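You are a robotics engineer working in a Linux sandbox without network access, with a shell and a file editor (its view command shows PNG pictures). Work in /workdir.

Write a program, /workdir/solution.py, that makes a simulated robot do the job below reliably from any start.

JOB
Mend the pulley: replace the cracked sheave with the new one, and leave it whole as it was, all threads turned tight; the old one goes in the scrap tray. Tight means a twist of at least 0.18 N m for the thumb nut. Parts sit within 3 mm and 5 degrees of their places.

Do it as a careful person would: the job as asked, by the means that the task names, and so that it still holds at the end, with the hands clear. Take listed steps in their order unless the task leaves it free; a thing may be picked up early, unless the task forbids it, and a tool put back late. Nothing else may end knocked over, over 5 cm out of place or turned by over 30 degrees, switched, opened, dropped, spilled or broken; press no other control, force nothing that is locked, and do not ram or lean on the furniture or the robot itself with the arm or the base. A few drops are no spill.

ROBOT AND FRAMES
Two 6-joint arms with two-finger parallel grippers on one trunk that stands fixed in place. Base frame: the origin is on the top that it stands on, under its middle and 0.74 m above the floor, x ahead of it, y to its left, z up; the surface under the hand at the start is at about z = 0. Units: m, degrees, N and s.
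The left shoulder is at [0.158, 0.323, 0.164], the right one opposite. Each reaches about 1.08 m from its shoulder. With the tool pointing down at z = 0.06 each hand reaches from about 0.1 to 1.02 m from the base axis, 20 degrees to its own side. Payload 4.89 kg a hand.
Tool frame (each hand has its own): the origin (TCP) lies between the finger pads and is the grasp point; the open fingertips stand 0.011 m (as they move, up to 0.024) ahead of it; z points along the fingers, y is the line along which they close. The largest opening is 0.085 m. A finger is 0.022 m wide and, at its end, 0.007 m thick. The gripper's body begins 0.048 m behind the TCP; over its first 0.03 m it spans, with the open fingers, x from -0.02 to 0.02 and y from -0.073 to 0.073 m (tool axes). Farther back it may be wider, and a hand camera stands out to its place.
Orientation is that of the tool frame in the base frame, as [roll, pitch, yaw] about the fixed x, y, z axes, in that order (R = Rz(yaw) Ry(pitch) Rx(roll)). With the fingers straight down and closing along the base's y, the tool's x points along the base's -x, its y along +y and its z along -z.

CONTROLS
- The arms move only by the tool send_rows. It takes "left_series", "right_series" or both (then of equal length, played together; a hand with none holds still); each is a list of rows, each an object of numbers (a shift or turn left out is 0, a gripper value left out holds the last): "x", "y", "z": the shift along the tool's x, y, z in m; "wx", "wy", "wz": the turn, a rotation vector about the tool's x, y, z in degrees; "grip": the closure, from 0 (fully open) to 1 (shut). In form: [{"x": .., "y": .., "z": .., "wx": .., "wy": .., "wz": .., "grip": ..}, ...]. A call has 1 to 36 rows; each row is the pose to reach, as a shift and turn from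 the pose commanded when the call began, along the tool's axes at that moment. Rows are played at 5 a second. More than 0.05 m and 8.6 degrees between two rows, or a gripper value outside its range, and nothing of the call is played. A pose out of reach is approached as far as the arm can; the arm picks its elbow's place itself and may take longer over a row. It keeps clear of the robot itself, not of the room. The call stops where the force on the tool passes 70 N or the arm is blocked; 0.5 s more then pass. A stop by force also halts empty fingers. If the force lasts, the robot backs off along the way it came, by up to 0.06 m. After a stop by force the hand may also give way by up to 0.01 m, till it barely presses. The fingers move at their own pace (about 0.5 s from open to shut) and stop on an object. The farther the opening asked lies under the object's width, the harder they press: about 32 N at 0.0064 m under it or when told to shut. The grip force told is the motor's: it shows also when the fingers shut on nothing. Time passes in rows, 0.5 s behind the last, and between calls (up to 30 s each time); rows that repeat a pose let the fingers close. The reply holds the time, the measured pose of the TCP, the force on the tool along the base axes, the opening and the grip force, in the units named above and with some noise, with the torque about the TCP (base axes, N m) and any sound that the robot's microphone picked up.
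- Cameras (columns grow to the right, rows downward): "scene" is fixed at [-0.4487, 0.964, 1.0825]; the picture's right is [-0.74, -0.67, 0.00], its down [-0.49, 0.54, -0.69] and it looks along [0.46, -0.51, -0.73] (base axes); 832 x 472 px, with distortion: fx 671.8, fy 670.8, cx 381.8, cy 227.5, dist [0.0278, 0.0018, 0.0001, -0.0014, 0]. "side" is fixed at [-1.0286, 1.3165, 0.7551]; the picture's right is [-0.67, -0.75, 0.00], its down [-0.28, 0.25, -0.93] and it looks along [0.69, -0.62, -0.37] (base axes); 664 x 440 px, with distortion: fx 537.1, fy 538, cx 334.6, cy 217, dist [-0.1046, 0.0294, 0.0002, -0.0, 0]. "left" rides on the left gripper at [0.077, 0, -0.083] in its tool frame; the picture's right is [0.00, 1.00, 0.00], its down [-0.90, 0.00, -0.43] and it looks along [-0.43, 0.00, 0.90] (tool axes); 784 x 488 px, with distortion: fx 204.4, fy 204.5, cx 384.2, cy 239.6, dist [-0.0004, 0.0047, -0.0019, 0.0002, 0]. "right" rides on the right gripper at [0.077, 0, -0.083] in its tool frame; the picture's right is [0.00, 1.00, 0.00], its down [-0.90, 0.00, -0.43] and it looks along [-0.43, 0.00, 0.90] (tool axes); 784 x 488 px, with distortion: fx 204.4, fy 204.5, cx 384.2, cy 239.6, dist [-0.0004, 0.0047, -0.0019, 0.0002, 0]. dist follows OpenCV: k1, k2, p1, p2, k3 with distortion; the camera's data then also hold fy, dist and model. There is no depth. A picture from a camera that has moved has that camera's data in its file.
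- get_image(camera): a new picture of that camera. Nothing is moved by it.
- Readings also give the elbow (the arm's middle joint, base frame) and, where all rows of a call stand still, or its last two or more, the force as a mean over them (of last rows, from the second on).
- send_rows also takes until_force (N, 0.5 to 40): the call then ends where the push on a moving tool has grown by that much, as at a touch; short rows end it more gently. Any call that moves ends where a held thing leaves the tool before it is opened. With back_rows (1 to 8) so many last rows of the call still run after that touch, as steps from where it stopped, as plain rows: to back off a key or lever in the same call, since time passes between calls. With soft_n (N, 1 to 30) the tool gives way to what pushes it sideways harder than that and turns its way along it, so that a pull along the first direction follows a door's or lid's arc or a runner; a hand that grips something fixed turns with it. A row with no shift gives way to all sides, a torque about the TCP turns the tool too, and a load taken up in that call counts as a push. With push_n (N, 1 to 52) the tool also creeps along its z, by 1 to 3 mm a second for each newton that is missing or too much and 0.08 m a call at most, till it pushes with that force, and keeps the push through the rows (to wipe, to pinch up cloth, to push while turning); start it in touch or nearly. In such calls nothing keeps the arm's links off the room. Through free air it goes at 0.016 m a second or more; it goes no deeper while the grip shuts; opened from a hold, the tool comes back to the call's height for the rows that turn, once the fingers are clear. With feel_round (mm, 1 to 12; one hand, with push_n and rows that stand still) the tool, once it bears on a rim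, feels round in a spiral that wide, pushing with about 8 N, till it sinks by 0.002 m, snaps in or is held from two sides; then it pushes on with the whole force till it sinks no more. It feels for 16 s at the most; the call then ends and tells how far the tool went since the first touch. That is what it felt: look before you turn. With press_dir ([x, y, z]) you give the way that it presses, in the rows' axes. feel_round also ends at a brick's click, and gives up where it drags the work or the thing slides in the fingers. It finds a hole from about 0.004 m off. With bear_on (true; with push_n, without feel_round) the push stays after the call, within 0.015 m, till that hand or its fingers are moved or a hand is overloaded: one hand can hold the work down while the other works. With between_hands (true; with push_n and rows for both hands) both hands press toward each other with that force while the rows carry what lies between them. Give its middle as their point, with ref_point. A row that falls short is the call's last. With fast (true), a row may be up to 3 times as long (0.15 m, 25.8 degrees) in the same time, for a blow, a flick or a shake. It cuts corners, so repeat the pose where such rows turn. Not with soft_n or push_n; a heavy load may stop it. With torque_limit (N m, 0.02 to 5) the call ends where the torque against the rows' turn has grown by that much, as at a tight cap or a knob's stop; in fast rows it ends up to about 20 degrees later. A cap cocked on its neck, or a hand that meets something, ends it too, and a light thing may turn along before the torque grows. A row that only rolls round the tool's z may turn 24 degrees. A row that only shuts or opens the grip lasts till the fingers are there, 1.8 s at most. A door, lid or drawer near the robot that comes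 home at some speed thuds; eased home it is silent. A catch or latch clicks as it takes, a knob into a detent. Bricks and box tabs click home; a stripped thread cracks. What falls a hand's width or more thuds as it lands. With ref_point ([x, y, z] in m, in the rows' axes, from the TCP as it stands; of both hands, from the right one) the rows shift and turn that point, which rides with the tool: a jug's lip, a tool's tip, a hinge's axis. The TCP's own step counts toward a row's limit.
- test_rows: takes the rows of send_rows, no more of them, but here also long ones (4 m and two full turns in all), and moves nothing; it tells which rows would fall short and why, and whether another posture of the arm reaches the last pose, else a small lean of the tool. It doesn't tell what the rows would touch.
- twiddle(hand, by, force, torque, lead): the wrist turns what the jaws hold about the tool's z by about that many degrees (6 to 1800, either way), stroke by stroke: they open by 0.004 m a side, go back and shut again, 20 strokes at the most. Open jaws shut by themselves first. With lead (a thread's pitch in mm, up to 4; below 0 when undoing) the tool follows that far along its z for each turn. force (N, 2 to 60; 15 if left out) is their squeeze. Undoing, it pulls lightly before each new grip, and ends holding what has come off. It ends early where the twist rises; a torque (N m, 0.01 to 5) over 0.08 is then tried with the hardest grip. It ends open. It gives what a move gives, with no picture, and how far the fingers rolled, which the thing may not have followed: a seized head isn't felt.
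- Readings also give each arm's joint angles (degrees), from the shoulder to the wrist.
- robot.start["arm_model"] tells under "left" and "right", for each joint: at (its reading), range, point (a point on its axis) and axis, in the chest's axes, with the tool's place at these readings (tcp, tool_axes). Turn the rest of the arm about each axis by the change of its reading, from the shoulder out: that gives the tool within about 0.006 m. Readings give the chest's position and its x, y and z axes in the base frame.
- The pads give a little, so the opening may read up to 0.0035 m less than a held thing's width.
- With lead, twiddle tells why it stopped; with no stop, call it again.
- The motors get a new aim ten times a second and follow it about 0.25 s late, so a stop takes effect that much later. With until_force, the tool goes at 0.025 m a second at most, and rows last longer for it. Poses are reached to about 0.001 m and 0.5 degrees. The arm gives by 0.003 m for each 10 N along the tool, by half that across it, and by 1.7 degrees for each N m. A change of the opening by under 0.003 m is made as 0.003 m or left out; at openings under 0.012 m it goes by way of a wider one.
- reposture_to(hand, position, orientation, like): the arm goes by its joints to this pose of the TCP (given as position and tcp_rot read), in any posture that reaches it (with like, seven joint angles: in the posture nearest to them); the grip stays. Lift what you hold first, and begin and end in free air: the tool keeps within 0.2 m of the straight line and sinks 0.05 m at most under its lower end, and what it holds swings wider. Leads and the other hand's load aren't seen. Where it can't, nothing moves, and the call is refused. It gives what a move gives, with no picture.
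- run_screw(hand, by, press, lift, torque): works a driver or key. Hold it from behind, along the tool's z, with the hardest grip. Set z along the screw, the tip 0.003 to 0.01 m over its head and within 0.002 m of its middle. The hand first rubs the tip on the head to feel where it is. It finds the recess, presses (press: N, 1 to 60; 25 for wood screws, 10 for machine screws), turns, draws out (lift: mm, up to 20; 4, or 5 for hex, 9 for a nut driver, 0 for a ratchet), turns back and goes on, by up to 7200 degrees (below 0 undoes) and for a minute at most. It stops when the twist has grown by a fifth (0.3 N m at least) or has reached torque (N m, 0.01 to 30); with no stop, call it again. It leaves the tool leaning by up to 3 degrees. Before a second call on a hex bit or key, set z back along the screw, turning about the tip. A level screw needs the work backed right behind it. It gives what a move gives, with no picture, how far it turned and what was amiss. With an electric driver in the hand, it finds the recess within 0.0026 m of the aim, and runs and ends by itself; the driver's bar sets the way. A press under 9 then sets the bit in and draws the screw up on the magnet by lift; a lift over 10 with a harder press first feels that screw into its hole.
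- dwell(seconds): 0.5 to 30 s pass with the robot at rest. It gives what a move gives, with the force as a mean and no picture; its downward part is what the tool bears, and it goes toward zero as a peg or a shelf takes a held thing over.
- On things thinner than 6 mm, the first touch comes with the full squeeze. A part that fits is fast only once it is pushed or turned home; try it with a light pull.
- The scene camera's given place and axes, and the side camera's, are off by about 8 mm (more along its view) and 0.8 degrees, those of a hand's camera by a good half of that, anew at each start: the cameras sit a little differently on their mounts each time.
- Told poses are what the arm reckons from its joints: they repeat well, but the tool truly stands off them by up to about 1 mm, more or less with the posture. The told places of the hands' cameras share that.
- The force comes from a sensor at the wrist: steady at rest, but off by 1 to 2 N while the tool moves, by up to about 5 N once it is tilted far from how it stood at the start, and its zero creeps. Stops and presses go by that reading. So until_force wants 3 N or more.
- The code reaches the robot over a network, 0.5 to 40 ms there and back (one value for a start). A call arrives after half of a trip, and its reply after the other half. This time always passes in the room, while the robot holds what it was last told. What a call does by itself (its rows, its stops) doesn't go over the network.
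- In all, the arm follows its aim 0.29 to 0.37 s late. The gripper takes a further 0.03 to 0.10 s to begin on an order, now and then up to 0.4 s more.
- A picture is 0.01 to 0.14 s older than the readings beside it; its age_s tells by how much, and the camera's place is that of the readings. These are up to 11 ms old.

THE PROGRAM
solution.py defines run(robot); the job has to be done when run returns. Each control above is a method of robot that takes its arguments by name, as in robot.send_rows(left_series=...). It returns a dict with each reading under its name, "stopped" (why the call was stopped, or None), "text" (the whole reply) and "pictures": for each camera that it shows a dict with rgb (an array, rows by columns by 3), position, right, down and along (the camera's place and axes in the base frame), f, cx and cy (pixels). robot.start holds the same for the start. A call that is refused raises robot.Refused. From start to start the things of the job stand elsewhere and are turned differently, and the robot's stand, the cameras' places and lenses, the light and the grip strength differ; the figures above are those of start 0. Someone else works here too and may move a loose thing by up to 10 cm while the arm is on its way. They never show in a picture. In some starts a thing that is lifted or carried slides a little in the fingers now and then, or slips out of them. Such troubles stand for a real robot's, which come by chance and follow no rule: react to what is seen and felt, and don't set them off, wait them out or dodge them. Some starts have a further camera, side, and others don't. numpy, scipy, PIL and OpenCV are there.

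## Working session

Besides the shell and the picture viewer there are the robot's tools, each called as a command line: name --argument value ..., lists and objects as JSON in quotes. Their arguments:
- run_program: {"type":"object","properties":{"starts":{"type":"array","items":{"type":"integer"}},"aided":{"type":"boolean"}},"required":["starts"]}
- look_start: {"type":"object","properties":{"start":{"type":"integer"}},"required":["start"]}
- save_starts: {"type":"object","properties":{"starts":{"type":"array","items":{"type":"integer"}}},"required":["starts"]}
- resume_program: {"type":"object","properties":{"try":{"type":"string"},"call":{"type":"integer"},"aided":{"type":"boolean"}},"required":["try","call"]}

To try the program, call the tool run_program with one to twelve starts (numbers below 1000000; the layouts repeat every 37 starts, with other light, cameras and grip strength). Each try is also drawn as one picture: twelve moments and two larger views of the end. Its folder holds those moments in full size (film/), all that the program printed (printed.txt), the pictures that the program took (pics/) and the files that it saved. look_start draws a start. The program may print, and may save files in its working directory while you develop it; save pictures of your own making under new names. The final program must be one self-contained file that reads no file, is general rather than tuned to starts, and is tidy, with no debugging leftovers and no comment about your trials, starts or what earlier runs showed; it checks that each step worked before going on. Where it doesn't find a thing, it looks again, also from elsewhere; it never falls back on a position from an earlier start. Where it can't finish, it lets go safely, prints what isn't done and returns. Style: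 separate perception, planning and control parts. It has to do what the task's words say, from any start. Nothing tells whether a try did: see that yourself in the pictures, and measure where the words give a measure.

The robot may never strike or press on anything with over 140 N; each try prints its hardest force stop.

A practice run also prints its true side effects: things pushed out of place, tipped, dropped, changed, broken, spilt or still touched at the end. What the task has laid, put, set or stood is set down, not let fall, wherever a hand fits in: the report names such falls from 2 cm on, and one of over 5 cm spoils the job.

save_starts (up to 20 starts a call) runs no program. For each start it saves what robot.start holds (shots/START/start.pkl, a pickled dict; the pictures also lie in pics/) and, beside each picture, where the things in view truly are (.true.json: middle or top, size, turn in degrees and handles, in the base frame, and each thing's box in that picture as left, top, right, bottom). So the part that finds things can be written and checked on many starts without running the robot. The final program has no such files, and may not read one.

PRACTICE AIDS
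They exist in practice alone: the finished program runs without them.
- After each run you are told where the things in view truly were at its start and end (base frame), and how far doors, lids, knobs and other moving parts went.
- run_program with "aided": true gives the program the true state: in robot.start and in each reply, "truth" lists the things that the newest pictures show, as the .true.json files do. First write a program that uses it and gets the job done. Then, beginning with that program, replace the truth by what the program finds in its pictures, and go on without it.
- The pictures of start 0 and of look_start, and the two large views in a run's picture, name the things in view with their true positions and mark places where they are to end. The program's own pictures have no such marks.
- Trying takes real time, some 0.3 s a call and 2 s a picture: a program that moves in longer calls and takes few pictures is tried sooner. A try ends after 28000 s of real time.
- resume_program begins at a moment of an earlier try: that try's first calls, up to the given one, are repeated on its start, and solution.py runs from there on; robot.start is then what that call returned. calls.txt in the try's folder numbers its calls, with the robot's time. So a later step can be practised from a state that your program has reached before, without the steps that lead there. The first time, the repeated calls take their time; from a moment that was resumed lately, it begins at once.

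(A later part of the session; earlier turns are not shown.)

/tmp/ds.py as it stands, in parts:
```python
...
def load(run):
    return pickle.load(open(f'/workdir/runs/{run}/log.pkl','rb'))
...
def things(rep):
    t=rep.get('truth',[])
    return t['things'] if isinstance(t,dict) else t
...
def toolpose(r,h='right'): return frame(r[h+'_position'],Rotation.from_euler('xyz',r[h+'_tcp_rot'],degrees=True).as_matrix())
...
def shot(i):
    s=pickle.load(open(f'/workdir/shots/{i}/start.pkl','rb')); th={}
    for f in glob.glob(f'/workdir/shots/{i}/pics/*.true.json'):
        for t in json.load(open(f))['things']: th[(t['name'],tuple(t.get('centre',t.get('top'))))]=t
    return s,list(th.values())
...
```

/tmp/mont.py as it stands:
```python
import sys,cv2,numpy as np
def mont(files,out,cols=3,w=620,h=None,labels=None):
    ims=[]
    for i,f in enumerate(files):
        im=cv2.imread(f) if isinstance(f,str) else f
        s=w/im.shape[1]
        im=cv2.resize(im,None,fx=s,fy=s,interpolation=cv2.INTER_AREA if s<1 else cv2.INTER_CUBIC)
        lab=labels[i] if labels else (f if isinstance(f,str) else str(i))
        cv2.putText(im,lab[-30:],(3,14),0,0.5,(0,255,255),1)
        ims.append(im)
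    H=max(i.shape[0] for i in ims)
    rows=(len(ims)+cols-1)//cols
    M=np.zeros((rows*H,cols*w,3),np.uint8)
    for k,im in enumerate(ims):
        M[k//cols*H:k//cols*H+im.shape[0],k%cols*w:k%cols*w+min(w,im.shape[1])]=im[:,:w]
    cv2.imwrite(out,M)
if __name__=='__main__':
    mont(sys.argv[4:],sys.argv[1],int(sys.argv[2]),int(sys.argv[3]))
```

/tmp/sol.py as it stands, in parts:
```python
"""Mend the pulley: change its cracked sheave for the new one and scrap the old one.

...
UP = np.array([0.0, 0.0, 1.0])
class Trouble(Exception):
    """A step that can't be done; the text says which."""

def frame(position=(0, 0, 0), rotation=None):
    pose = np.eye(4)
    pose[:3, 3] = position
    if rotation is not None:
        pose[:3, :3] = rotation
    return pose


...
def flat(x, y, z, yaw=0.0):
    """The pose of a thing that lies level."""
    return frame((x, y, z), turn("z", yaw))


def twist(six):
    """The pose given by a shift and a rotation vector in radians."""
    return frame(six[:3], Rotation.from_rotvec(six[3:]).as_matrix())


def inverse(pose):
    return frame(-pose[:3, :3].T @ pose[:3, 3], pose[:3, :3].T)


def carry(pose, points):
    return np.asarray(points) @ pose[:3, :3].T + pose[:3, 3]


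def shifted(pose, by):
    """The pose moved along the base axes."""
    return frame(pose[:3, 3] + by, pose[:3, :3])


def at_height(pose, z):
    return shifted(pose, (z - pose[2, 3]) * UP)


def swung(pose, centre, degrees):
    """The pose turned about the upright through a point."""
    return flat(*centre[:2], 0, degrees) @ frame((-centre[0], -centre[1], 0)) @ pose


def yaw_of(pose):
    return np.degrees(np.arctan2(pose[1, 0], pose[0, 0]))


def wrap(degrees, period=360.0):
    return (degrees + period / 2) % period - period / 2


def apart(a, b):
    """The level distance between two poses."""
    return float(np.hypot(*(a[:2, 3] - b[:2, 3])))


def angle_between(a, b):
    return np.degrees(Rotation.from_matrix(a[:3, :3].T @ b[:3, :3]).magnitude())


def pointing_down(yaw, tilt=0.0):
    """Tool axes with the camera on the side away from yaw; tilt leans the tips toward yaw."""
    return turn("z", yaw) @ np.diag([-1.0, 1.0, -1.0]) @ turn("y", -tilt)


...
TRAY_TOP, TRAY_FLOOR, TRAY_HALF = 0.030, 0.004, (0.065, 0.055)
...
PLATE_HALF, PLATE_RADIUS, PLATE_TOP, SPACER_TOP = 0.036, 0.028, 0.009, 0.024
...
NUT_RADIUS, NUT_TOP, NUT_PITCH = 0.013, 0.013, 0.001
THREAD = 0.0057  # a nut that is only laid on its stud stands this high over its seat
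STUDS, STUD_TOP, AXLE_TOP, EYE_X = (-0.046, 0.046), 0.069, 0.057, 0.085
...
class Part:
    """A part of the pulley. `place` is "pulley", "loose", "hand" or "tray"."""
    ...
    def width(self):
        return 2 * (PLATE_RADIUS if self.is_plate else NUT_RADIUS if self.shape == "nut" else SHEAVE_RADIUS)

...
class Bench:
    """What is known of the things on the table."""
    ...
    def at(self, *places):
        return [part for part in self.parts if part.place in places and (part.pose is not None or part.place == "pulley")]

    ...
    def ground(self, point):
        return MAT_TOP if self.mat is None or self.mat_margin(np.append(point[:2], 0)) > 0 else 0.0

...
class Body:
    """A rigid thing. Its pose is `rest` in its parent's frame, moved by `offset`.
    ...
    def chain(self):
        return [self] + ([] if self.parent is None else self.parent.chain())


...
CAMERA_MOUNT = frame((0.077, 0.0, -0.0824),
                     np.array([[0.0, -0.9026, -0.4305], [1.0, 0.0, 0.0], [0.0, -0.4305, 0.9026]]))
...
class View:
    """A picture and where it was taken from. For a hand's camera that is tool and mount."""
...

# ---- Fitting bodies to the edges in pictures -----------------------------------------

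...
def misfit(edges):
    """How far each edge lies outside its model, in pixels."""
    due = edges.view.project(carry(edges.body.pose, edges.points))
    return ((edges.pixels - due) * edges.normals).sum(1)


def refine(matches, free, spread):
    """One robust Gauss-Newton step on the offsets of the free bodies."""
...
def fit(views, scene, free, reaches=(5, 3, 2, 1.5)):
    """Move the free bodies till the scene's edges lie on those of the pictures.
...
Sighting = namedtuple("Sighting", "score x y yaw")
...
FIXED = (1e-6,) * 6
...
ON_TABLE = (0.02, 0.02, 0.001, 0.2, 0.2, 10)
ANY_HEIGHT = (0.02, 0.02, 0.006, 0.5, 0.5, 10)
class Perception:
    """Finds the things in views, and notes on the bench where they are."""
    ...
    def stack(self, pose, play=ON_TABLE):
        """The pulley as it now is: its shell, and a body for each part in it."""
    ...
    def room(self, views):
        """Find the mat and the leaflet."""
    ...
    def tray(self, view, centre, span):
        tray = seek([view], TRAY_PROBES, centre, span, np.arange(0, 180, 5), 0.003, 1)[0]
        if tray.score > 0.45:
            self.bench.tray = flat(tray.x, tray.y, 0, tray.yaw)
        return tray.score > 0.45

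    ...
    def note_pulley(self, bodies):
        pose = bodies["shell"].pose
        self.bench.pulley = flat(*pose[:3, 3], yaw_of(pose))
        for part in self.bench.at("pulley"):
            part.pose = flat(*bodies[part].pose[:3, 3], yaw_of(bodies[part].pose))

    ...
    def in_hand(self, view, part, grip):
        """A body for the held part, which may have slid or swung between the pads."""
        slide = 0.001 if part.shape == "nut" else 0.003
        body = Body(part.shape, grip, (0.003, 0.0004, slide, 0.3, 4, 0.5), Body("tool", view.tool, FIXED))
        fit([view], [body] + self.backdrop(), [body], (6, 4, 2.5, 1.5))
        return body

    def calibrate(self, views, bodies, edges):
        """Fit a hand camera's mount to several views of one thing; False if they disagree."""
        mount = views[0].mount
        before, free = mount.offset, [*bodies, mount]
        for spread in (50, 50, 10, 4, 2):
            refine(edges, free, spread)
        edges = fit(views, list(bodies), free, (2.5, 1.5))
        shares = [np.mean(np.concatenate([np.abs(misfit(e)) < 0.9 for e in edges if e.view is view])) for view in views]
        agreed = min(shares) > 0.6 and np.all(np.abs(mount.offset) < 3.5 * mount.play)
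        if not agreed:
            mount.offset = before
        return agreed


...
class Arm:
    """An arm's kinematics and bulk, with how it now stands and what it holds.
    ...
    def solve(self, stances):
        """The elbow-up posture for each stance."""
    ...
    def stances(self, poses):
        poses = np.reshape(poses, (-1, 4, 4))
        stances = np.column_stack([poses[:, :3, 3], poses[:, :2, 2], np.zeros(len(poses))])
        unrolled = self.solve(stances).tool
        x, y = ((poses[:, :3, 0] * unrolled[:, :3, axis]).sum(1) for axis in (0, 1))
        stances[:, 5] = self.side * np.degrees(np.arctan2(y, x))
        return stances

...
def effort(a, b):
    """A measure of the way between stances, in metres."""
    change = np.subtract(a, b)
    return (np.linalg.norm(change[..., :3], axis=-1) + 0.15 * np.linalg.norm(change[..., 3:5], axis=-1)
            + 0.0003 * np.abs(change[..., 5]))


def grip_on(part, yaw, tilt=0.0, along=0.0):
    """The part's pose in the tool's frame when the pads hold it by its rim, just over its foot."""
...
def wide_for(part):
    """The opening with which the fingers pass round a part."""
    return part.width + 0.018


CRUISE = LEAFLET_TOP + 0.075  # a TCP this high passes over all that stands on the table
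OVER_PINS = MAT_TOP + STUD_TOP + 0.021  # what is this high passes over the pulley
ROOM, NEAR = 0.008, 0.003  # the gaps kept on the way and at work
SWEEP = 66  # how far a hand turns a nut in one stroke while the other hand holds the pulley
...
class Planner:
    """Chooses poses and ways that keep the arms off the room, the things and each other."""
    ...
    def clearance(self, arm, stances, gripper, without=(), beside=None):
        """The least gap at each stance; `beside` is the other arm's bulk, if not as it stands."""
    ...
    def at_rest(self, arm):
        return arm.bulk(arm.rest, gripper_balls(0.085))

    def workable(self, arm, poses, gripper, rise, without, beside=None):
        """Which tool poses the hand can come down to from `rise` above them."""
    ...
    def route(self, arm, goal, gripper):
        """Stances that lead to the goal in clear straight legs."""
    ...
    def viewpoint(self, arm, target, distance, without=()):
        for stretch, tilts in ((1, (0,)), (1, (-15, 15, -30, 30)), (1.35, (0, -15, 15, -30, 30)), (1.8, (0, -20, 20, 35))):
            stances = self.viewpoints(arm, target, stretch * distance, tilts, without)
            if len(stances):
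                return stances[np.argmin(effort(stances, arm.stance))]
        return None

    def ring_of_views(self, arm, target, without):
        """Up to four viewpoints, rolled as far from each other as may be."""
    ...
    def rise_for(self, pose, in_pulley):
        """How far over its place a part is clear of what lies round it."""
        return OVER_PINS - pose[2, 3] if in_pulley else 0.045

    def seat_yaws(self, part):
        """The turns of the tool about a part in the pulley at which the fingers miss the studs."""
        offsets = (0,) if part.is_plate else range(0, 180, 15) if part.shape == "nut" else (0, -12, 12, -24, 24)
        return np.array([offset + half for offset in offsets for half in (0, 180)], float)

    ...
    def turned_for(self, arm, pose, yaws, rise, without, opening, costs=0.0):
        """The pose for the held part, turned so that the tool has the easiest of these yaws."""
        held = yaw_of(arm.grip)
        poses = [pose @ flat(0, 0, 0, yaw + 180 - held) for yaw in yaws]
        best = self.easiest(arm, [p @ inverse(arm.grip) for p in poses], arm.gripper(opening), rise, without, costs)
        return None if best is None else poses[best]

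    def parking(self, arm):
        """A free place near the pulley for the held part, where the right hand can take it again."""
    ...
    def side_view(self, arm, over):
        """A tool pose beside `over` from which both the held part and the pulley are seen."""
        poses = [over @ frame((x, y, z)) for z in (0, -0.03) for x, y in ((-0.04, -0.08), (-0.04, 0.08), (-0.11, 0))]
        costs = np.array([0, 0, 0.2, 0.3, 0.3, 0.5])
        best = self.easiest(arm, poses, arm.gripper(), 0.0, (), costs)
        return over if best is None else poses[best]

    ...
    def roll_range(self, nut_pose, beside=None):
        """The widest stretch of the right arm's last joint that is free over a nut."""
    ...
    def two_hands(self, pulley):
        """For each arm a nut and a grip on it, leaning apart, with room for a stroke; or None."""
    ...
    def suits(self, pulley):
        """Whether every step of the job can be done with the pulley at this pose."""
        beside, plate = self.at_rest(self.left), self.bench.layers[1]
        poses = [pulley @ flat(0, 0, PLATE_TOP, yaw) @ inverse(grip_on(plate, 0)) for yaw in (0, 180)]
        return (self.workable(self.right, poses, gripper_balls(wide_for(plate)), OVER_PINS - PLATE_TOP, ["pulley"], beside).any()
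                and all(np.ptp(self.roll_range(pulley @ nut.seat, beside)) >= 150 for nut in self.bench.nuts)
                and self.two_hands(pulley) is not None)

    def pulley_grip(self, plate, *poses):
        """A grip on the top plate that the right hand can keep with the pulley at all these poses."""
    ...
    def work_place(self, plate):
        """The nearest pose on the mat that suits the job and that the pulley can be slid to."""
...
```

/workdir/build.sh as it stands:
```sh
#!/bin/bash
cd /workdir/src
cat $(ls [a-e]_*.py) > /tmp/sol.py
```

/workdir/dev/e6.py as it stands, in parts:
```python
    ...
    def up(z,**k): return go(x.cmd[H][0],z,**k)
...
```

```bash
cd /workdir; cat > src/d_control.py <<'E'


# ======================================================================================
# Control
# ======================================================================================

class Mishap(Trouble):
    """Something went wrong that another look and another try may put right."""


def ladder(*stretches):
    """Depths that go down by stretches, each given as its length and its longest step."""
    depths = [0.0]
    for length, step in stretches:
        if length > 0:
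            depths += list(depths[-1] + np.linspace(0, length, int(np.ceil(length / step)) + 1)[1:])
    return depths[1:]


class Hand:
    """Moves one arm, and keeps its model up to date with the readings."""

    def __init__(self, robot, name):
        self.robot, self.name, self.arm = robot, name, Arm(name, robot.start)
        self.mount = Body("camera", CAMERA_MOUNT, (0.004, 0.004, 0.004, 0.5, 0.5, 0.5))
        self.calibrated = False
        self.read(robot.start)
        self.aim = self.pose

    def read(self, reply):
        own = {key[len(self.name) + 1:]: value for key, value in reply.items() if key.startswith(self.name)}
        self.pose = frame(own["position"], Rotation.from_euler("xyz", own["tcp_rot"], degrees=True).as_matrix())
        self.force, self.torque = np.array(own.get("mean force", own["contact_force"])), np.array(own["ft_torque"])
        self.arm.stance = self.arm.stances(self.pose)[0]
        self.arm.opening = float(np.clip(own["opening"], 0, 0.085))

    def look(self):
        picture = self.robot.get_image(camera=self.name)["pictures"][self.name]
        return View(picture, self.pose, self.mount, self.arm.opening)

    def send(self, rows, opening=None, **options):
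        """Play rows of shift and turn in degrees; True if the call was stopped."""
        series = [dict(zip(("x", "y", "z", "wx", "wy", "wz"), map(float, row))) for row in rows]
        if opening is not None:
            series[0]["grip"] = float(np.clip(1 - opening / 0.085, 0, 1))
        try:
            reply = self.robot.send_rows(**{f"{self.name}_series": series}, **options)
        except self.robot.Refused as refusal:
            raise Mishap(f"a move of the {self.name} hand was refused: {refusal}") from refusal
        self.read(reply)
        # The commanded pose isn't told; it is reckoned, and drawn toward the measured one.
        lag = inverse(self.pose) @ self.aim @ twist(np.append(rows[-1][:3], np.radians(rows[-1][3:])))
        kept = 0.0 if reply["stopped"] else 0.65
        self.aim = self.pose @ twist(kept * np.append(lag[:3, 3], Rotation.from_matrix(lag[:3, :3]).as_rotvec()))
        if self.arm.load is not None and not self.spans(self.arm.load):
            raise Mishap(f"the {self.arm.load.name} slipped from the fingers")
        return bool(reply["stopped"])

    def play(self, poses, opening=None, **options):
        """Go through these poses in one call; True if it was stopped."""
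        changes = [inverse(self.aim) @ pose for pose in poses]
        rows = [np.append(c[:3, 3], Rotation.from_matrix(c[:3, :3]).as_rotvec(degrees=True)) for c in changes]
        return self.send(rows, opening, **options)

    def go(self, stance, opening=None, pace=0.04, **options):
        """Go straight to a stance through free air."""
        poses = self.arm.solve(self.arm.steps(self.arm.stances(self.aim)[0], stance, pace, 7.5)).tool
        for batch in np.array_split(poses, len(poses) // 22 + 1):
            if self.play(batch, opening, **options) or np.linalg.norm(self.pose[:3, 3] - batch[-1][:3, 3]) > 0.008:
                raise Mishap(f"the {self.name} hand was stopped on its way")

    def slide(self, pose, pace=0.02, **options):
        self.go(self.arm.stances(pose)[0], None, pace, **options)

    def rise(self, by, pace=0.015):
        if by > 0:
            self.slide(shifted(self.aim, by * UP), pace)

    def settle(self, pose):
        """Take out what the tool still stands off this pose."""
        for _ in range(3):
            if apart(self.pose, pose) < 0.0002 and angle_between(self.pose, pose) < 0.2:
                break
            self.aim = self.pose
            self.play([at_height(pose, self.pose[2, 3])] * 2)

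    def lower(self, depths, force):
        """Go down through these depths till something is touched; True if so."""
        return self.play([shifted(self.aim, -depth * UP) for depth in depths], until_force=force)

    def wait(self):
        """Stand still, for a steady reading of the force."""
        self.send(np.zeros((3, 6)))

    def spans(self, part):
        return -0.0045 < self.arm.opening - part.width < 0.003

    def shut_on(self, part):
        """Shut the fingers; True if they stop at the part's width."""
        self.send(np.zeros((1, 6)), 0.0)
        return self.spans(part)

    def open_to(self, opening):
        self.arm.load = self.arm.grip = None
        self.send(np.zeros((1, 6)), opening)

    def roll_to(self, roll, pitch=0.0, step=23.5, **options):
        """Roll the last joint to an angle, following a thread; gives the clockwise turn made."""
        before = self.arm.stance[5]
        degrees = self.arm.side * (roll - before)
        shares = np.linspace(0, 1, int(abs(degrees) / step) + 2)[1:]
        self.send(np.outer(shares, (0, 0, pitch * degrees / 360, 0, 0, degrees)), **options)
        return self.arm.side * (self.arm.stance[5] - before)

    def is_anchored(self):
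        """Whether what the fingers hold resists a light pull upward."""
        self.wait()
        before = self.force[2]
        self.play([shifted(self.aim, 0.002 * UP)] * 4)
        anchored = self.force[2] - before < -1.8
        if anchored:
            self.play([shifted(self.aim, -0.002 * UP)])
        return anchored

    def swing(self, centre, degrees):
        """Turn the tool about the upright through a point."""
        angles = np.linspace(0, degrees, int(abs(degrees) / 6) + 2)[1:]
        if self.play([swung(self.aim, centre, angle) for angle in (*angles, degrees)]):
            raise Mishap(f"the {self.name} hand was stopped in its turn")

    def twist_about(self, centre):
        """The torque on the tool about the upright through a point."""
        return self.torque[2] + np.cross(self.pose[:3, 3] - centre, self.force)[2]
E
cat > src/e_task.py <<'E'


# ======================================================================================
# The job
# ======================================================================================

TIGHT, TIGHT_ENOUGH = 0.30, 0.22  # the twist aimed at and the least accepted; 0.18 is asked
CLOSE, FAR = 0.17, 0.36  # how far the camera is from what it looks at


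class Job:
    def __init__(self, robot):
        self.robot, self.bench = robot, Bench()
        self.left, self.right = self.hands = Hand(robot, "left"), Hand(robot, "right")
        self.cameras = {name: picture["position"] for name, picture in robot.start["pictures"].items()
                        if name not in ("left", "right")}
        self.eyes = Perception(self.bench)
        self.planner = Planner(self.bench, [hand.arm for hand in self.hands], self.cameras.values())
        self.home = None

    def steps(self):
        return [("find the things", self.survey),
                ("take the pulley apart", self.take_apart),
                ("put the cracked sheave in the scrap tray", self.scrap_old_sheave),
                ("put the pulley together with the new sheave", self.put_together),
                ("turn the thumb nuts tight", self.tighten),
                ("leave the pulley in its place and check it", self.tidy_up)]

    def retry(self, action, *arguments, tries=4):
        """Do an action, again after each mishap."""
        for left in reversed(range(tries)):
            try:
                return action(*arguments)
            except Mishap as mishap:
                print(f"Mishap: {mishap}.")
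                self.back_off()
                if not left:
                    raise Trouble(str(mishap)) from mishap

    # ---- Getting about ---------------------------------------------------------------

    def travel(self, hand, stance, opening=None):
        arm = hand.arm
        gripper = arm.gripper() if opening is None else np.vstack([arm.gripper(), arm.gripper(opening)])
        way = self.planner.route(arm, stance, gripper)
        if way is None and opening is not None:
            hand.open_to(opening)
            way = self.planner.route(arm, stance, arm.gripper())
        if way is None:
            raise Mishap(f"the {hand.name} hand finds no free way")
        for stop in way:
            hand.go(stop, opening, 0.04 if arm.load is None else 0.03)

    def hover(self, hand, pose, rise, opening=None):
        self.travel(hand, hand.arm.stances(shifted(pose, rise * UP))[0], opening)

    def rest(self, hand):
        if effort(hand.arm.stance, hand.arm.rest) > 0.02:
            self.travel(hand, hand.arm.rest)

    def use(self, hand):
        """Make way for a hand."""
        self.rest(self.left if hand is self.right else self.right)
        return hand

    def back_off(self):
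        """Let go of all that isn't carried, and come up from among the things."""
        for hand in self.hands:
            arm, part = hand.arm, hand.arm.load
            if part is not None and not hand.spans(part):
                landing = hand.pose @ arm.grip
                part.place, part.pose = "lost", flat(*landing[:2, 3], 0, yaw_of(landing))
                arm.load = arm.grip = None
            if arm.load is None and hand.pose[2, 3] < OVER_PINS + 0.01:
                hand.open_to(min(arm.opening + 0.012, 0.085))
        for hand in self.hands:
            below = OVER_PINS + 0.025 - hand.pose[2, 3]
            for _ in range(int(max(below, 0) / 0.01) + (below > 0.003)):
                if self.planner.clearance(hand.arm, hand.arm.stance, hand.arm.gripper())[0] > ROOM and hand.pose[2, 3] > 0.06:
                    break
                hand.play([shifted(hand.aim, 0.01 * UP)])

    # ---- Looking ---------------------------------------------------------------------

    def view_of(self, hand, target, distance, without=()):
        """A picture of a place by a hand's camera, or None if the hand can't look there."""
        stance = self.planner.viewpoint(hand.arm, target, distance, without)
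        if stance is None:
            return None
        self.travel(hand, stance, None if hand.arm.load else 0.085)
        return hand.look()

    def fixed_views(self):
        return [View(self.robot.get_image(camera=name)["pictures"][name]) for name in self.cameras]

    def overviews(self, near):
        """Ever wider looks round a place and then all over the table: view, centre and span."""
        busy = any(hand.arm.load for hand in self.hands)
        base = self.left.arm.shoulder[:2]
        places = [np.array(near[:2]), np.array([0.25, 0.1]), np.array([0.25, -0.2]),
                  *(base + offset for offset in ((0.22, 0), (0, -0.2), (-0.16, 0), (0.05, 0.22)))]
        for place in places:
            hand = self.left if np.linalg.norm(place - base) < 0.23 else self.right
            if not busy or hand.arm.load:
                view = self.view_of(self.use(hand), np.append(place, 0.02), FAR, ["pulley"])
                if view is not None:
                    yield view, place, 0.22

    def see_pulley(self, view, span=0.12, centre=None, also=()):
        """Look for the pulley in a view. Where someone has moved it, that is its place from then on."""
        before = self.bench.pulley
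        found = self.eyes.pulley(view, before[:2, 3] if centre is None else centre, span,
                                 ON_TABLE if self.right.calibrated and view.mount is self.right.mount else ANY_HEIGHT, also)
        if found and self.home is not None and apart(before, self.bench.pulley) > 0.03:
            self.home = self.bench.pulley @ inverse(before) @ self.home
        return found

    def find_pulley(self):
        """Look at the pulley closely, after a search if need be; gives its bodies."""
        bench, wider = self.bench, self.overviews(self.bench.pulley[:, 3])
        for _ in range(6):
            before = bench.pulley
            view = self.view_of(self.use(self.right), carry(before, (0, 0, 0.045)), CLOSE, ["pulley"])
            found = view is not None and self.see_pulley(view)
            if found and apart(before, bench.pulley) < 0.03:
                return found[0]
            if not found and not any(self.see_pulley(view, span, centre) for view, centre, span in wider):
                break
        raise Trouble("the pulley can't be found")

    def see_part(self, hand, part, centre, span):
        view = hand.look()
        if part.place == "pulley":
            return self.see_pulley(view)
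        return self.eyes.part(view, part, centre, span, ON_TABLE if hand.calibrated else ANY_HEIGHT)

    def inspect(self, part, sighting):
        """Look closely whether a part lies where it seems to."""
        pose = flat(sighting.x, sighting.y, self.bench.ground((sighting.x, sighting.y)), sighting.yaw)
        hand = self.hand_for(part, pose)
        view = None if hand is None else self.view_of(self.use(hand), carry(pose, (0, 0, part.height)), CLOSE, [part])
        if view is None or not self.eyes.part(view, part, pose[:2, 3], 0.12, ON_TABLE if hand.calibrated else ANY_HEIGHT):
            return False
        part.place = "loose"
        return True

    def fell_home(self, part):
        """Whether a lost part has dropped onto its place in the pulley."""
        bench, lost_at = self.bench, part.pose
        covered = any(other.seat[2, 3] > part.seat[2, 3] for other in bench.at("pulley"))
        if covered or apart(lost_at, bench.pulley @ part.seat) > 0.05:
            return False
        part.place, part.raised = "pulley", THREAD * (part.shape == "nut")
        view = self.view_of(self.use(self.right), carry(bench.pulley @ part.seat, (0, 0, part.height)), CLOSE, ["pulley"])
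        found = view is not None and self.see_pulley(view)
        if not found or found[0][part].support < 0.6:
            part.place, part.pose, part.raised = "lost", lost_at, 0.0
        return part.place == "pulley"

    def find_part(self, part, sightings=()):
        """Find a part whose place isn't known, beginning with these sightings."""
        part.place = "lost"
        if part.pose is not None:
            last = Sighting(1.0, *part.pose[:2, 3], yaw_of(part.pose))
            if self.fell_home(part) or self.inspect(part, last):
                return
        near = self.left.arm.shoulder + (0.22, 0, 0) if part.pose is None else part.pose[:, 3]
        further = (self.eyes.sightings(view, part, centre, span)[:2] for view, centre, span in self.overviews(near))
        vain = []
        for sighting in itertools.chain(sightings, itertools.chain.from_iterable(further)):
            if sighting.score > 0.5 and all(np.hypot(sighting.x - s.x, sighting.y - s.y) > 0.03 for s in vain):
                if self.inspect(part, sighting):
                    return
                vain.append(sighting)
        raise Trouble(f"the {part.name} can't be found")

    def find_tray(self):
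        bench = self.bench
        if bench.tray is not None:
            view = self.view_of(self.use(self.right), carry(bench.tray, (0, 0, TRAY_TOP)), 0.15, ["tray"])
            if view is not None and self.eyes.tray(view, bench.tray[:2, 3], 0.12):
                return
        if not any(self.eyes.tray(*look) for look in self.overviews((0.25, -0.2))):
            raise Trouble("the scrap tray can't be found")

    def calibrate(self, hand, part=None):
        """Learn how a hand's camera sits on its mount, from views round the pulley or a part."""
        pose = self.bench.pulley if part is None else part.pose
        findings = []
        for stance in self.planner.ring_of_views(hand.arm, carry(pose, (0, 0, 0.045 if part is None else part.height)),
                                                 [part or "pulley"]):
            self.travel(hand, stance, 0.085)
            view = hand.look()
            found = self.see_pulley(view) if part is None else self.eyes.part(view, part, pose[:2, 3], 0.12, ANY_HEIGHT)
            if found:
                findings.append((view, *found))
        hand.calibrated = len(findings) >= 3 and self.eyes.calibrate(findings)
        if not hand.calibrated:
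            raise Mishap(f"the views of the {hand.name} camera disagree")

    def survey(self):
        bench, right = self.bench, self.right
        for hand in self.hands:
            hand.rise(CRUISE - hand.pose[2, 3], 0.03)
        self.retry(self.rest, self.left)
        for place in ((0.28, 0.08), (0.36, 0.0), (0.22, -0.08)):
            self.retry(self.hover, right, frame((*place, CRUISE), pointing_down(0)), 0.0)
            view = right.look()
            if self.eyes.room([view]) and self.see_pulley(view, 0.22, bench.mat[:2, 3]):
                break
        else:
            raise Trouble("the pulley on its mat can't be found")
        self.eyes.tray(view, (bench.mat[0, 3], -0.15), 0.22)
        base = self.left.arm.shoulder[:2]
        sightings = [s for v in (view, *self.fixed_views()) for s in self.eyes.sightings(v, bench.spare, base, 0.4)[:2]]
        self.retry(self.calibrate, right)
        self.retry(self.find_pulley)
        self.home = bench.pulley
        if bench.tray is None:
            self.retry(self.find_tray)
        self.retry(self.find_part, bench.spare, sorted(sightings, reverse=True)[:3])
        self.bring(bench.spare, "loose")

    # ---- Taking and putting ----------------------------------------------------------

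    def within_easy_reach(self, part):
        planner = self.planner
        return planner.grip(self.right.arm, part, part.pose, False, True, planner.at_rest(self.left.arm)) is not None

    def hand_for(self, part, pose):
        """The hand that can take a loose part there: the right one if it can."""
        for hand in (self.right, self.left):
            if self.planner.grip(hand.arm, part, pose, False, False, self.planner.at_rest(hand.arm.other)) is not None:
                return hand
        return None

    def bring(self, part, place):
        """Take a part to the "pulley", to the "tray", or to lie "loose" within easy reach."""
        for _ in range(3):
            if self.retry(self.advance, part, place, tries=6):
                return
        raise Trouble(f"the {part.name} doesn't get to its place")

    def advance(self, part, place):
        """Move a part one stage toward its place; True if it is there."""
        def arrived():
            return part.place == place and (place != "loose" or self.within_easy_reach(part))

        if part.place == "lost":
            self.find_part(part)
        if arrived():
            return True
        if part.place != "hand":
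            self.take(part)
        hand = self.left if self.left.arm.load else self.right
        if place == "loose" or hand is self.left or hand.arm.grip[2, 2] > -0.99:
            self.park(hand)
        elif place == "tray":
            self.scrap()
        else:
            self.fit_in()
        return arrived()

    def reach_for(self, part):
        """Bring a hand over a part and see from there where it is; gives the hand and its grip."""
        bench = self.bench
        for _ in range(5):
            in_pulley, before = part.place == "pulley", part.pose
            hand = self.right if in_pulley else self.hand_for(part, before)
            if hand is None:
                raise Trouble(f"the {part.name} is out of reach")
            if not self.use(hand).calibrated:
                self.calibrate(hand, part)
            upright = not in_pulley and hand is self.right and self.within_easy_reach(part)
            grip = self.planner.grip(hand.arm, part, before, in_pulley, upright)
            if grip is None:
                if not in_pulley or not self.make_room():
                    raise Trouble(f"the {part.name} is out of reach")
                continue
            self.hover(hand, before @ inverse(grip), self.planner.rise_for(before, in_pulley), wide_for(part))
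            if not self.see_part(hand, part, before[:2, 3], 0.12):
                self.find_pulley() if in_pulley else self.find_part(part)
            elif apart(before, part.pose) < 0.012 and angle_between(before, part.pose) < 12:
                return hand, grip
        raise Mishap(f"the {part.name} isn't where it was seen")

    def come_down(self, hand, part, pose):
        """Lower the open fingers round a part, to this tool pose."""
        hand.slide(at_height(pose, hand.aim[2, 3]))
        hand.settle(pose)
        if hand.lower(ladder((hand.pose[2, 3] - pose[2, 3], 0.004)), 5.0) and hand.pose[2, 3] > pose[2, 3] + 0.002:
            raise Mishap(f"the fingers met something on their way to the {part.name}")

    def grasp(self, hand, part):
        if not hand.shut_on(part):
            raise Mishap(f"the fingers didn't shut on the {part.name}")

    def take(self, part):
        hand, grip = self.reach_for(part)
        in_pulley = part.place == "pulley"
        self.come_down(hand, part, part.pose @ inverse(grip))
        if in_pulley and part.shape == "nut":
            self.unscrew(part)
            grip = grip_on(part, 0)
        else:
            self.grasp(hand, part)
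        hand.arm.load, hand.arm.grip, part.place, part.raised = part, grip, "hand", 0.0
        hand.rise(self.planner.rise_for(hand.pose @ grip, in_pulley), 0.008)

    def set_down(self, hand, pose, opening):
        """Lower the held part from over this pose till it stands, let go and come up."""
        part, grip = hand.arm.load, hand.arm.grip
        height = (hand.pose @ grip)[2, 3] - pose[2, 3]
        touched = hand.lower(ladder((height - 0.006, 0.004), (0.01, 0.0013)), 4.0)
        landed = hand.pose @ grip
        if not touched or landed[2, 3] > pose[2, 3] + 0.008:
            raise Mishap(f"the {part.name} didn't come to stand where it should")
        part.place, part.pose = "loose", flat(*landed[:2, 3], pose[2, 3], yaw_of(landed))
        hand.open_to(opening)
        hand.rise(0.05)

    def park(self, hand):
        part, pose = hand.arm.load, self.planner.parking(hand.arm)
        if pose is None:
            raise Trouble(f"there is no room for the {part.name}")
        self.hover(hand, pose @ inverse(hand.arm.grip), 0.045)
        self.set_down(hand, pose, wide_for(part))

    def scrap(self):
        bench, hand = self.bench, self.right
        part, opening = hand.arm.load, hand.arm.load.width + 0.008
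        self.find_tray()
        pose = self.planner.turned_for(hand.arm, at_height(bench.tray, TRAY_FLOOR), (90, 270, 0, 180), 0.045,
                                       ["tray"], opening, np.array([0, 0, 1, 1]))
        if pose is None:
            raise Trouble("the scrap tray is out of reach")
        self.hover(hand, pose @ inverse(hand.arm.grip), 0.045)
        self.set_down(hand, pose, opening)
        part.place = "tray"

    def seat_for(self, part):
        """The pose that the held part is to have in the pulley, or None if the hand can't get there."""
        planner, arm = self.planner, self.right.arm
        seat = shifted(self.bench.pulley @ part.seat, THREAD * (part.shape == "nut") * UP)
        rise, yaws = planner.rise_for(seat, True), planner.seat_yaws(part)
        if part.is_plate:
            fits = planner.workable(arm, [seat @ inverse(arm.grip)], arm.gripper(wide_for(part)), rise, ["pulley"])
            return seat if fits[0] else None
        costs = 0.003 * np.abs(wrap(yaws, 180))
        return planner.turned_for(arm, seat, yaws, rise, ["pulley"], wide_for(part), costs)

    def line_up(self, part):
        """See the held part and the pulley in one picture; gives the part's pose in the pulley."""
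        hand, arm, bench = self.right, self.right.arm, self.bench
        for _ in range(4):
            before, seat = bench.pulley, self.seat_for(part)
            if seat is None:
                self.park(hand)
                self.make_room()
                raise Mishap(f"the {part.name} couldn't be brought over the pulley")
            over = shifted(seat @ inverse(arm.grip), self.planner.rise_for(seat, True) * UP)
            self.hover(hand, over if part.shape == "nut" else self.planner.side_view(arm, over), 0.0)
            view = hand.look()
            held = self.eyes.in_hand(view, part, arm.grip)
            if not self.see_pulley(view, also=[held]):
                self.find_pulley()
            elif apart(before, bench.pulley) < 0.012 and angle_between(before, bench.pulley) < 12:
                if held.support > 0.5:
                    arm.grip = inverse(view.tool) @ held.pose
                return bench.pulley @ inverse(before) @ seat
        raise Mishap("the pulley isn't where it was seen")

    def fit_in(self):
        """Lower the held part over the pins, feeling round for them if it stands on their tops."""
        hand, arm = self.right, self.right.arm
        part = arm.load
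        seat = self.line_up(part)
        pins = self.bench.pulley[2, 3] + (STUD_TOP if part.is_plate or part.shape == "nut" else AXLE_TOP)
        entry = pins - seat[2, 3] + 0.003
        self.hover(hand, seat @ inverse(arm.grip), self.planner.rise_for(seat, True))
        step = 0.0008 if part.is_plate else 0.0014
        for x, y in ((0, 0), (1, 0), (-1, 0), (0, 1), (0, -1)):
            tool = seat @ frame((step * x, step * y, 0)) @ inverse(arm.grip)
            hand.slide(shifted(tool, entry * UP), 0.01)
            hand.settle(tool)
            height = hand.pose[2, 3] - tool[2, 3]
            first = min(0.008, height)
            hand.lower(ladder((first, 0.0012), (height - first - 0.003, 0.004), (min(height - first, 0.003) + 0.002, 0.0012)), 4.0)
            height = hand.pose[2, 3] - tool[2, 3]
            if 0.0025 < height < entry - 0.007:
                hand.lower(ladder((height + 0.002, 0.0015)), 9.0)
                height = hand.pose[2, 3] - tool[2, 3]
            if height < 0.0025:
                part.place, part.pose, part.raised = "pulley", seat, THREAD * (part.shape == "nut")
                hand.open_to(wide_for(part))
                hand.rise(self.planner.rise_for(seat, True))
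                return
            hand.rise(entry - height, 0.006)
        raise Mishap(f"the {part.name} didn't go over the pins")

    # ---- Moving the pulley -----------------------------------------------------------

    def top_plate(self):
        plates = [part for part in self.bench.at("pulley") if part.is_plate]
        return max(plates, key=lambda part: part.seat[2, 3], default=Part("base plate", "shell", 0, 0))

    def slide_pulley(self, goal):
        """Shift the pulley by its top plate, held just clear of the mat."""
        bench, hand, plate = self.bench, self.right, self.top_plate()
        grip = self.planner.pulley_grip(plate, bench.pulley, goal)
        if grip is None:
            return False
        before, held = bench.pulley, plate.seat @ inverse(grip)
        self.hover(self.use(hand), before @ held, self.planner.rise_for(before @ plate.seat, True), wide_for(plate))
        if not self.see_pulley(hand.look()) or apart(before, bench.pulley) > 0.012:
            self.find_pulley()
            raise Mishap("the pulley isn't where it was seen")
        self.come_down(hand, plate, bench.pulley @ held)
        self.grasp(hand, plate)
        lift = max(bench.pulley[2, 3], goal[2, 3]) + 0.003
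        try:
            hand.rise(lift - bench.pulley[2, 3])
            hand.slide(at_height(goal, lift) @ held, 0.005, until_force=15.0)
        finally:
            there = hand.pose @ inverse(held)
            bench.pulley = flat(*there[:2, 3], goal[2, 3], yaw_of(there))
            hand.lower(ladder((lift - goal[2, 3] + 0.001, 0.001)), 7.0)
        hand.open_to(wide_for(plate))
        hand.rise(self.planner.rise_for(bench.pulley @ plate.seat, True))
        self.find_pulley()
        return True

    def make_room(self):
        """Shift the pulley if it stands where the hands can't work on it; True if it was shifted."""
        if self.planner.suits(self.bench.pulley):
            return False
        self.use(self.right)
        goal = self.planner.work_place(self.top_plate())
        if goal is None or not self.slide_pulley(goal):
            raise Trouble("there is no room to work on the pulley")
        return True

    # ---- The nuts --------------------------------------------------------------------

    def unscrew(self, nut):
        """With the fingers round a nut, turn it off its stud; ends holding it."""
        hand = self.right
        low, high = self.planner.roll_range(nut.pose)
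        if high - low < 40:
            raise Mishap(f"there is no room to turn the {nut.name}")
        for _ in range(80):
            hand.roll_to(high)
            self.grasp(hand, nut)
            due = (THREAD - nut.raised) / NUT_PITCH * 360 + 170
            turned = -hand.roll_to(max(low, high - due), NUT_PITCH)
            nut.raised = min(THREAD, nut.raised + turned / 360 * NUT_PITCH)
            if turned > due - 20 and not hand.is_anchored():
                return
            hand.open_to(nut.width + 0.01)
        raise Trouble(f"the {nut.name} doesn't come off")

    def run_down(self, nut):
        """Turn a nut that lies on its stud down to just short of its seat."""
        hand, grip = self.reach_for(nut)
        low, high = self.planner.roll_range(nut.pose)
        if high - low < 40:
            raise Mishap(f"there is no room to turn the {nut.name}")
        self.come_down(hand, nut, nut.pose @ inverse(grip))
        while (due := nut.raised / NUT_PITCH * 360) > 10:
            hand.roll_to(low)
            self.grasp(hand, nut)
            if due > 300:
                stroke = min(high - low, due - 280)
                turned = hand.roll_to(low + stroke, NUT_PITCH)
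            else:
                stroke = min(high - low, due)
                turned = hand.roll_to(low + stroke, NUT_PITCH, 9.0, torque_limit=0.05)
            nut.raised = 0.0 if turned < stroke - 10 else max(0.0, nut.raised - turned / 360 * NUT_PITCH)
            if nut.raised < NUT_PITCH / 36 and not hand.is_anchored():
                nut.raised = THREAD
                raise Mishap(f"the {nut.name} hasn't taken the thread")
            hand.open_to(nut.width + 0.01)
        hand.rise(self.planner.rise_for(self.bench.pulley @ nut.seat, True))

    def wind(self, hand, nut):
        """With both hands on the nuts, turn one of them tight; gives the twist reached."""
        centre, middle = carry(self.bench.pulley @ nut.seat, (0, 0, PLATE_TOP)), hand.aim
        peak, strained = 0.0, 0
        for _ in range(14):
            hand.open_to(nut.width + 0.012)
            hand.slide(swung(middle, centre, SWEEP / 2))
            hand.wait()
            zero, turned = hand.twist_about(centre), 0.0
            self.grasp(hand, nut)
            felt = [0.0]
            while turned < SWEEP - 1 and min(felt[-2:]) < TIGHT - 0.04:
                step = min(SWEEP - turned, 11.0 if max(peak, felt[-1]) < 0.08 else 4.0)
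                hand.swing(centre, -step)
                turned += step
                felt.append(hand.twist_about(centre) - zero)
            peak = max(peak, *map(min, felt, felt[1:]))
            strained += peak > 0.12
            if peak >= TIGHT - 0.04 or strained >= 3:
                break
        hand.open_to(nut.width + 0.012)
        hand.slide(middle)
        return peak

    def tighten_both(self):
        self.find_pulley()
        self.make_room()
        pulley, holds = self.bench.pulley, self.planner.two_hands(self.bench.pulley)
        if holds is None:
            raise Trouble("both hands can't reach the nuts")
        team = [(hand, *hold) for hand, hold in zip(self.hands, holds)][::-1]
        for hand, nut, grip in team:
            pose = pulley @ nut.seat @ inverse(grip)
            self.hover(hand, pose, 0.035, wide_for(nut))
            self.come_down(hand, nut, pose)
            self.grasp(hand, nut)
        for hand, nut, _ in team:
            twist_felt = self.wind(hand, nut)
            if twist_felt < TIGHT_ENOUGH:
                raise Mishap(f"the {nut.name} took a twist of only {twist_felt:.2f} N m")
            print(f"The {nut.name} is tight: {twist_felt:.2f} N m.")
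            if hand is team[0][0]:
                self.grasp(hand, nut)
        for hand, nut, _ in team:
            hand.open_to(wide_for(nut))
        for hand, _, _ in team:
            hand.rise(0.035)

    # ---- The steps -------------------------------------------------------------------

    def take_apart(self):
        bench = self.bench
        self.retry(self.make_room)
        for part in (*bench.nuts, *bench.layers[::-1]):
            if part.shape == "cracked sheave":
                break
            self.bring(part, "loose")

    def scrap_old_sheave(self):
        self.bring(next(part for part in self.bench.layers if part.shape == "cracked sheave"), "tray")

    def put_together(self):
        bench = self.bench
        for part in bench.layers:
            self.bring(bench.spare if part.shape == "cracked sheave" else part, "pulley")
        for nut in bench.nuts:
            self.bring(nut, "pulley")
            self.retry(self.run_down, nut)

    def tighten(self):
        self.retry(self.tighten_both)

    def tidy_up(self):
        bench = self.bench
        bodies = self.retry(self.find_pulley)
        amiss = [part.name for part in bench.at("pulley") if bodies[part].seen > 15 and bodies[part].support < 0.3]
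        for _ in range(2):
            if apart(bench.pulley, self.home) > 0.02 or angle_between(bench.pulley, self.home) > 12:
                self.retry(self.slide_pulley, self.home)
        if amiss:
            raise Trouble(f"not seen in place: {', '.join(amiss)}")

    def leave(self):
        """Set down what is still held, and take both hands out of the way."""
        self.back_off()
        for hand in self.hands:
            if hand.arm.load is not None:
                self.retry(self.park, hand)
        for hand in self.hands:
            self.retry(self.rest, hand)


def run(robot):
    job = Job(robot)
    steps = job.steps()
    try:
        while steps:
            steps[0][1]()
            steps.pop(0)
        print("The pulley is mended.")
    except Trouble as trouble:
        print(f"Stopped: {trouble}. Not done: {'; '.join(name for name, _ in steps)}.")
    try:
        job.leave()
    except Trouble as trouble:
        print(f"The hands couldn't be taken clear: {trouble}.")
E
python3 - <<'E'
import re
p='/workdir/src/b_vision.py'; s=open(p).read()
old=s[s.index('    def calibrate(self, views, bodies, edges):'):]
new='''    def calibrate(self, findings):
        """Fit a hand camera's mount to several views of one thing; False if they disagree.

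        Each finding is a view with the bodies and edges that were found in it.
        """
        views, bodies = [view for view, _, _ in findings], findings[0][1]
        same = {body: bodies[key] for _, own, _ in findings for key, body in own.items()}
        edges = [e._replace(body=same[e.body]) for _, _, own in findings for e in own]
        mount = views[0].mount
        before, free = mount.offset, [*bodies.values(), mount]
        for body in bodies.values():
            body.play[2] = min(body.play[2], 0.0007)
        for spread in (50, 50, 10, 4, 2):
            refine(edges, free, spread)
        edges = fit(views, list(bodies.values()), free, (2.5, 1.5))
        shares = [np.mean(np.concatenate([np.abs(misfit(e)) < 0.9 for e in edges if e.view is view])) for view in views]
        agreed = min(shares) > 0.6 and np.all(np.abs(mount.offset) < 3.5 * mount.play)
        if not agreed:
            mount.offset = before
        return agreed
'''
open(p,'w').write(s.replace(old,new))
E
./build.sh; python3 -c "import sys; sys.path.insert(0,'/tmp'); import sol"; wc -l /tmp/sol.py
```

```text
1911 /tmp/sol.py
```

```bash
cat > /tmp/mock.py <<'E'
import os; os.environ['OPENBLAS_NUM_THREADS']='1'
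from ds import *
import time,traceback,io,contextlib
LAY=pickle.load(open('/tmp/lay.pkl','rb'))
class Refused(Exception): pass
class Mock:
    Refused=Refused
    def __init__(s,i):
        s.start,_=shot(i); s.pose={h:toolpose(s.start,h) for h in('left','right')}; s.op={'left':.085,'right':.085}; s.calls=0; s.rows=0; s.pics=0; s.width=0
    def send_rows(s,left_series=None,right_series=None,**k):
        h='left' if left_series else 'right'; rows=left_series or right_series
        assert 1<=len(rows)<=36,len(rows)
        prev=np.eye(4); s.calls+=1; s.rows+=len(rows); stopped=None
        for r in rows:
            d=twist(np.array([r['x'],r['y'],r['z'],*np.radians([r['wx'],r['wy'],r['wz']])]))
            only=abs(r['wx'])+abs(r['wy'])+abs(r['x'])+abs(r['y'])<1e-9
            assert np.linalg.norm(d[:3,3]-prev[:3,3])<=0.05 and angle_between(prev,d)<=(24 if only else 8.6),(r,angle_between(prev,d)); prev=d
            if 'grip' in r: s.op[h]=0.085*(1-r['grip']) or s.width
        s.pose[h]=s.pose[h]@prev
        if k.get('until_force')==4.0 : 
            stopped='force'; s.pose[h]=shifted(s.pose[h],0.002*UP)
        return {'stopped':stopped,h+'_position':s.pose[h][:3,3],h+'_tcp_rot':Rotation.from_matrix(s.pose[h][:3,:3]).as_euler('xyz',degrees=True),h+'_contact_force':[0,0,0],h+'_ft_torque':[0,0,0],h+'_opening':s.op[h]}
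class V:
    def __init__(s,h): s.tool=h.pose; s.mount=h.mount
def run_mock(i,tweak=None,verbose=False):
    lay=dict(LAY[i]); 
    if tweak: tweak(lay)
    R=Mock(i); log=[]
    tray=lay['tray'] or (0.117,-0.19,0)
    def look(h): R.pics+=1; return V(h)
    sol.Hand.look=look; sol.Job.fixed_views=lambda s:[]
    def shut(h,part): R.width=part.width; h.send(np.zeros((1,6)),0.0); return True
    sol.Hand.shut_on=shut
    sol.Hand.is_anchored=lambda h: job.bench.spare.place=='pulley'
    cnt=itertools.count()
    sol.Hand.twist_about=lambda h,c: 0.03*next(cnt)
    def room(s,v):
        s.bench.mat=flat(tray[0],lay.get('maty',0.115),0,0); lf=lay['leaflet']; s.bench.leaflet=flat(lf[0],lf[1],0,lf[2])@frame((-0.097,0,0)); return True
    def pulley(s,v,c,span,play=None,also=()):
        p=s.bench.pulley if s.bench.pulley is not None else flat(*lay['pulley'][:2],0.003,lay['pulley'][2])
        b=s.stack(p); s.note_pulley(b)
        for x in b.values(): x.support=1
        return b,[]
    def ftray(s,v,c,span): s.bench.tray=flat(tray[0],tray[1],0,90); return True
    def part(s,v,p,c,span,play=None):
        if p.pose is None: p.pose=flat(*lay['spare'],0,90)
        return {p:None},[]
    P=sol.Perception; P.room=room; P.pulley=pulley; P.tray=ftray; P.part=part; P.calibrate=lambda s,f:True
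    P.sightings=lambda s,v,p,c,span:[Sighting(.9,*lay['spare'],90)]
    P.in_hand=lambda s,v,p,g: Body(p.shape,g,FIXED)
    job=Job(R)
    for name in('park','slide_pulley'):
        def wrapf(f,name=name):
            def g(*a):
                if name=='park':
                    p=a[0].arm.load; tilt=np.degrees(np.arccos(-a[0].arm.grip[2,2]-1e-12)); r=f(*a); log.append(f"{a[0].name[0]}:{p.name[:3]}{'(%.0f)'%tilt if tilt>1 else ''} {apart(p.pose,job.bench.pulley)*100:.0f}")
                else:
                    b=job.bench.pulley; r=f(*a); log.append('SLIDE %s %.0f %s'%(np.round(a[0][:2,3]-b[:2,3],3),yaw_of(inverse(b)@a[0]),r))
                return r
            return g
        setattr(job,name,wrapf(getattr(job,name)))
    t=time.process_time(); out=io.StringIO()
    try:
        with contextlib.redirect_stdout(out):
            for n,st in job.steps(): st()
            job.leave()
        res='ok'
    except Trouble as e:
        res='FAIL '+n+': '+str(e)
        if verbose: traceback.print_exc()
    print(i,res,'calls',R.calls,'rows',R.rows,'pics',R.pics,'cpu %.0f'%(time.process_time()-t),'|',', '.join(log),[l for l in out.getvalue().split('\n') if 'Mis' in l][:2] or '',flush=True)
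    return job
if __name__=='__main__':
    for i in (map(int,sys.argv[1:]) if len(sys.argv)>1 else range(37)): run_mock(i,verbose=len(sys.argv)==2)
E
cd /tmp; timeout 500 python3 mock.py 4
```

```text
4 ok calls 340 rows 2117 pics 37 cpu 6 | l:new(25) 9, r:fir 7, r:sec 8, r:out 14, r:upp 15, r:mid 16 
```

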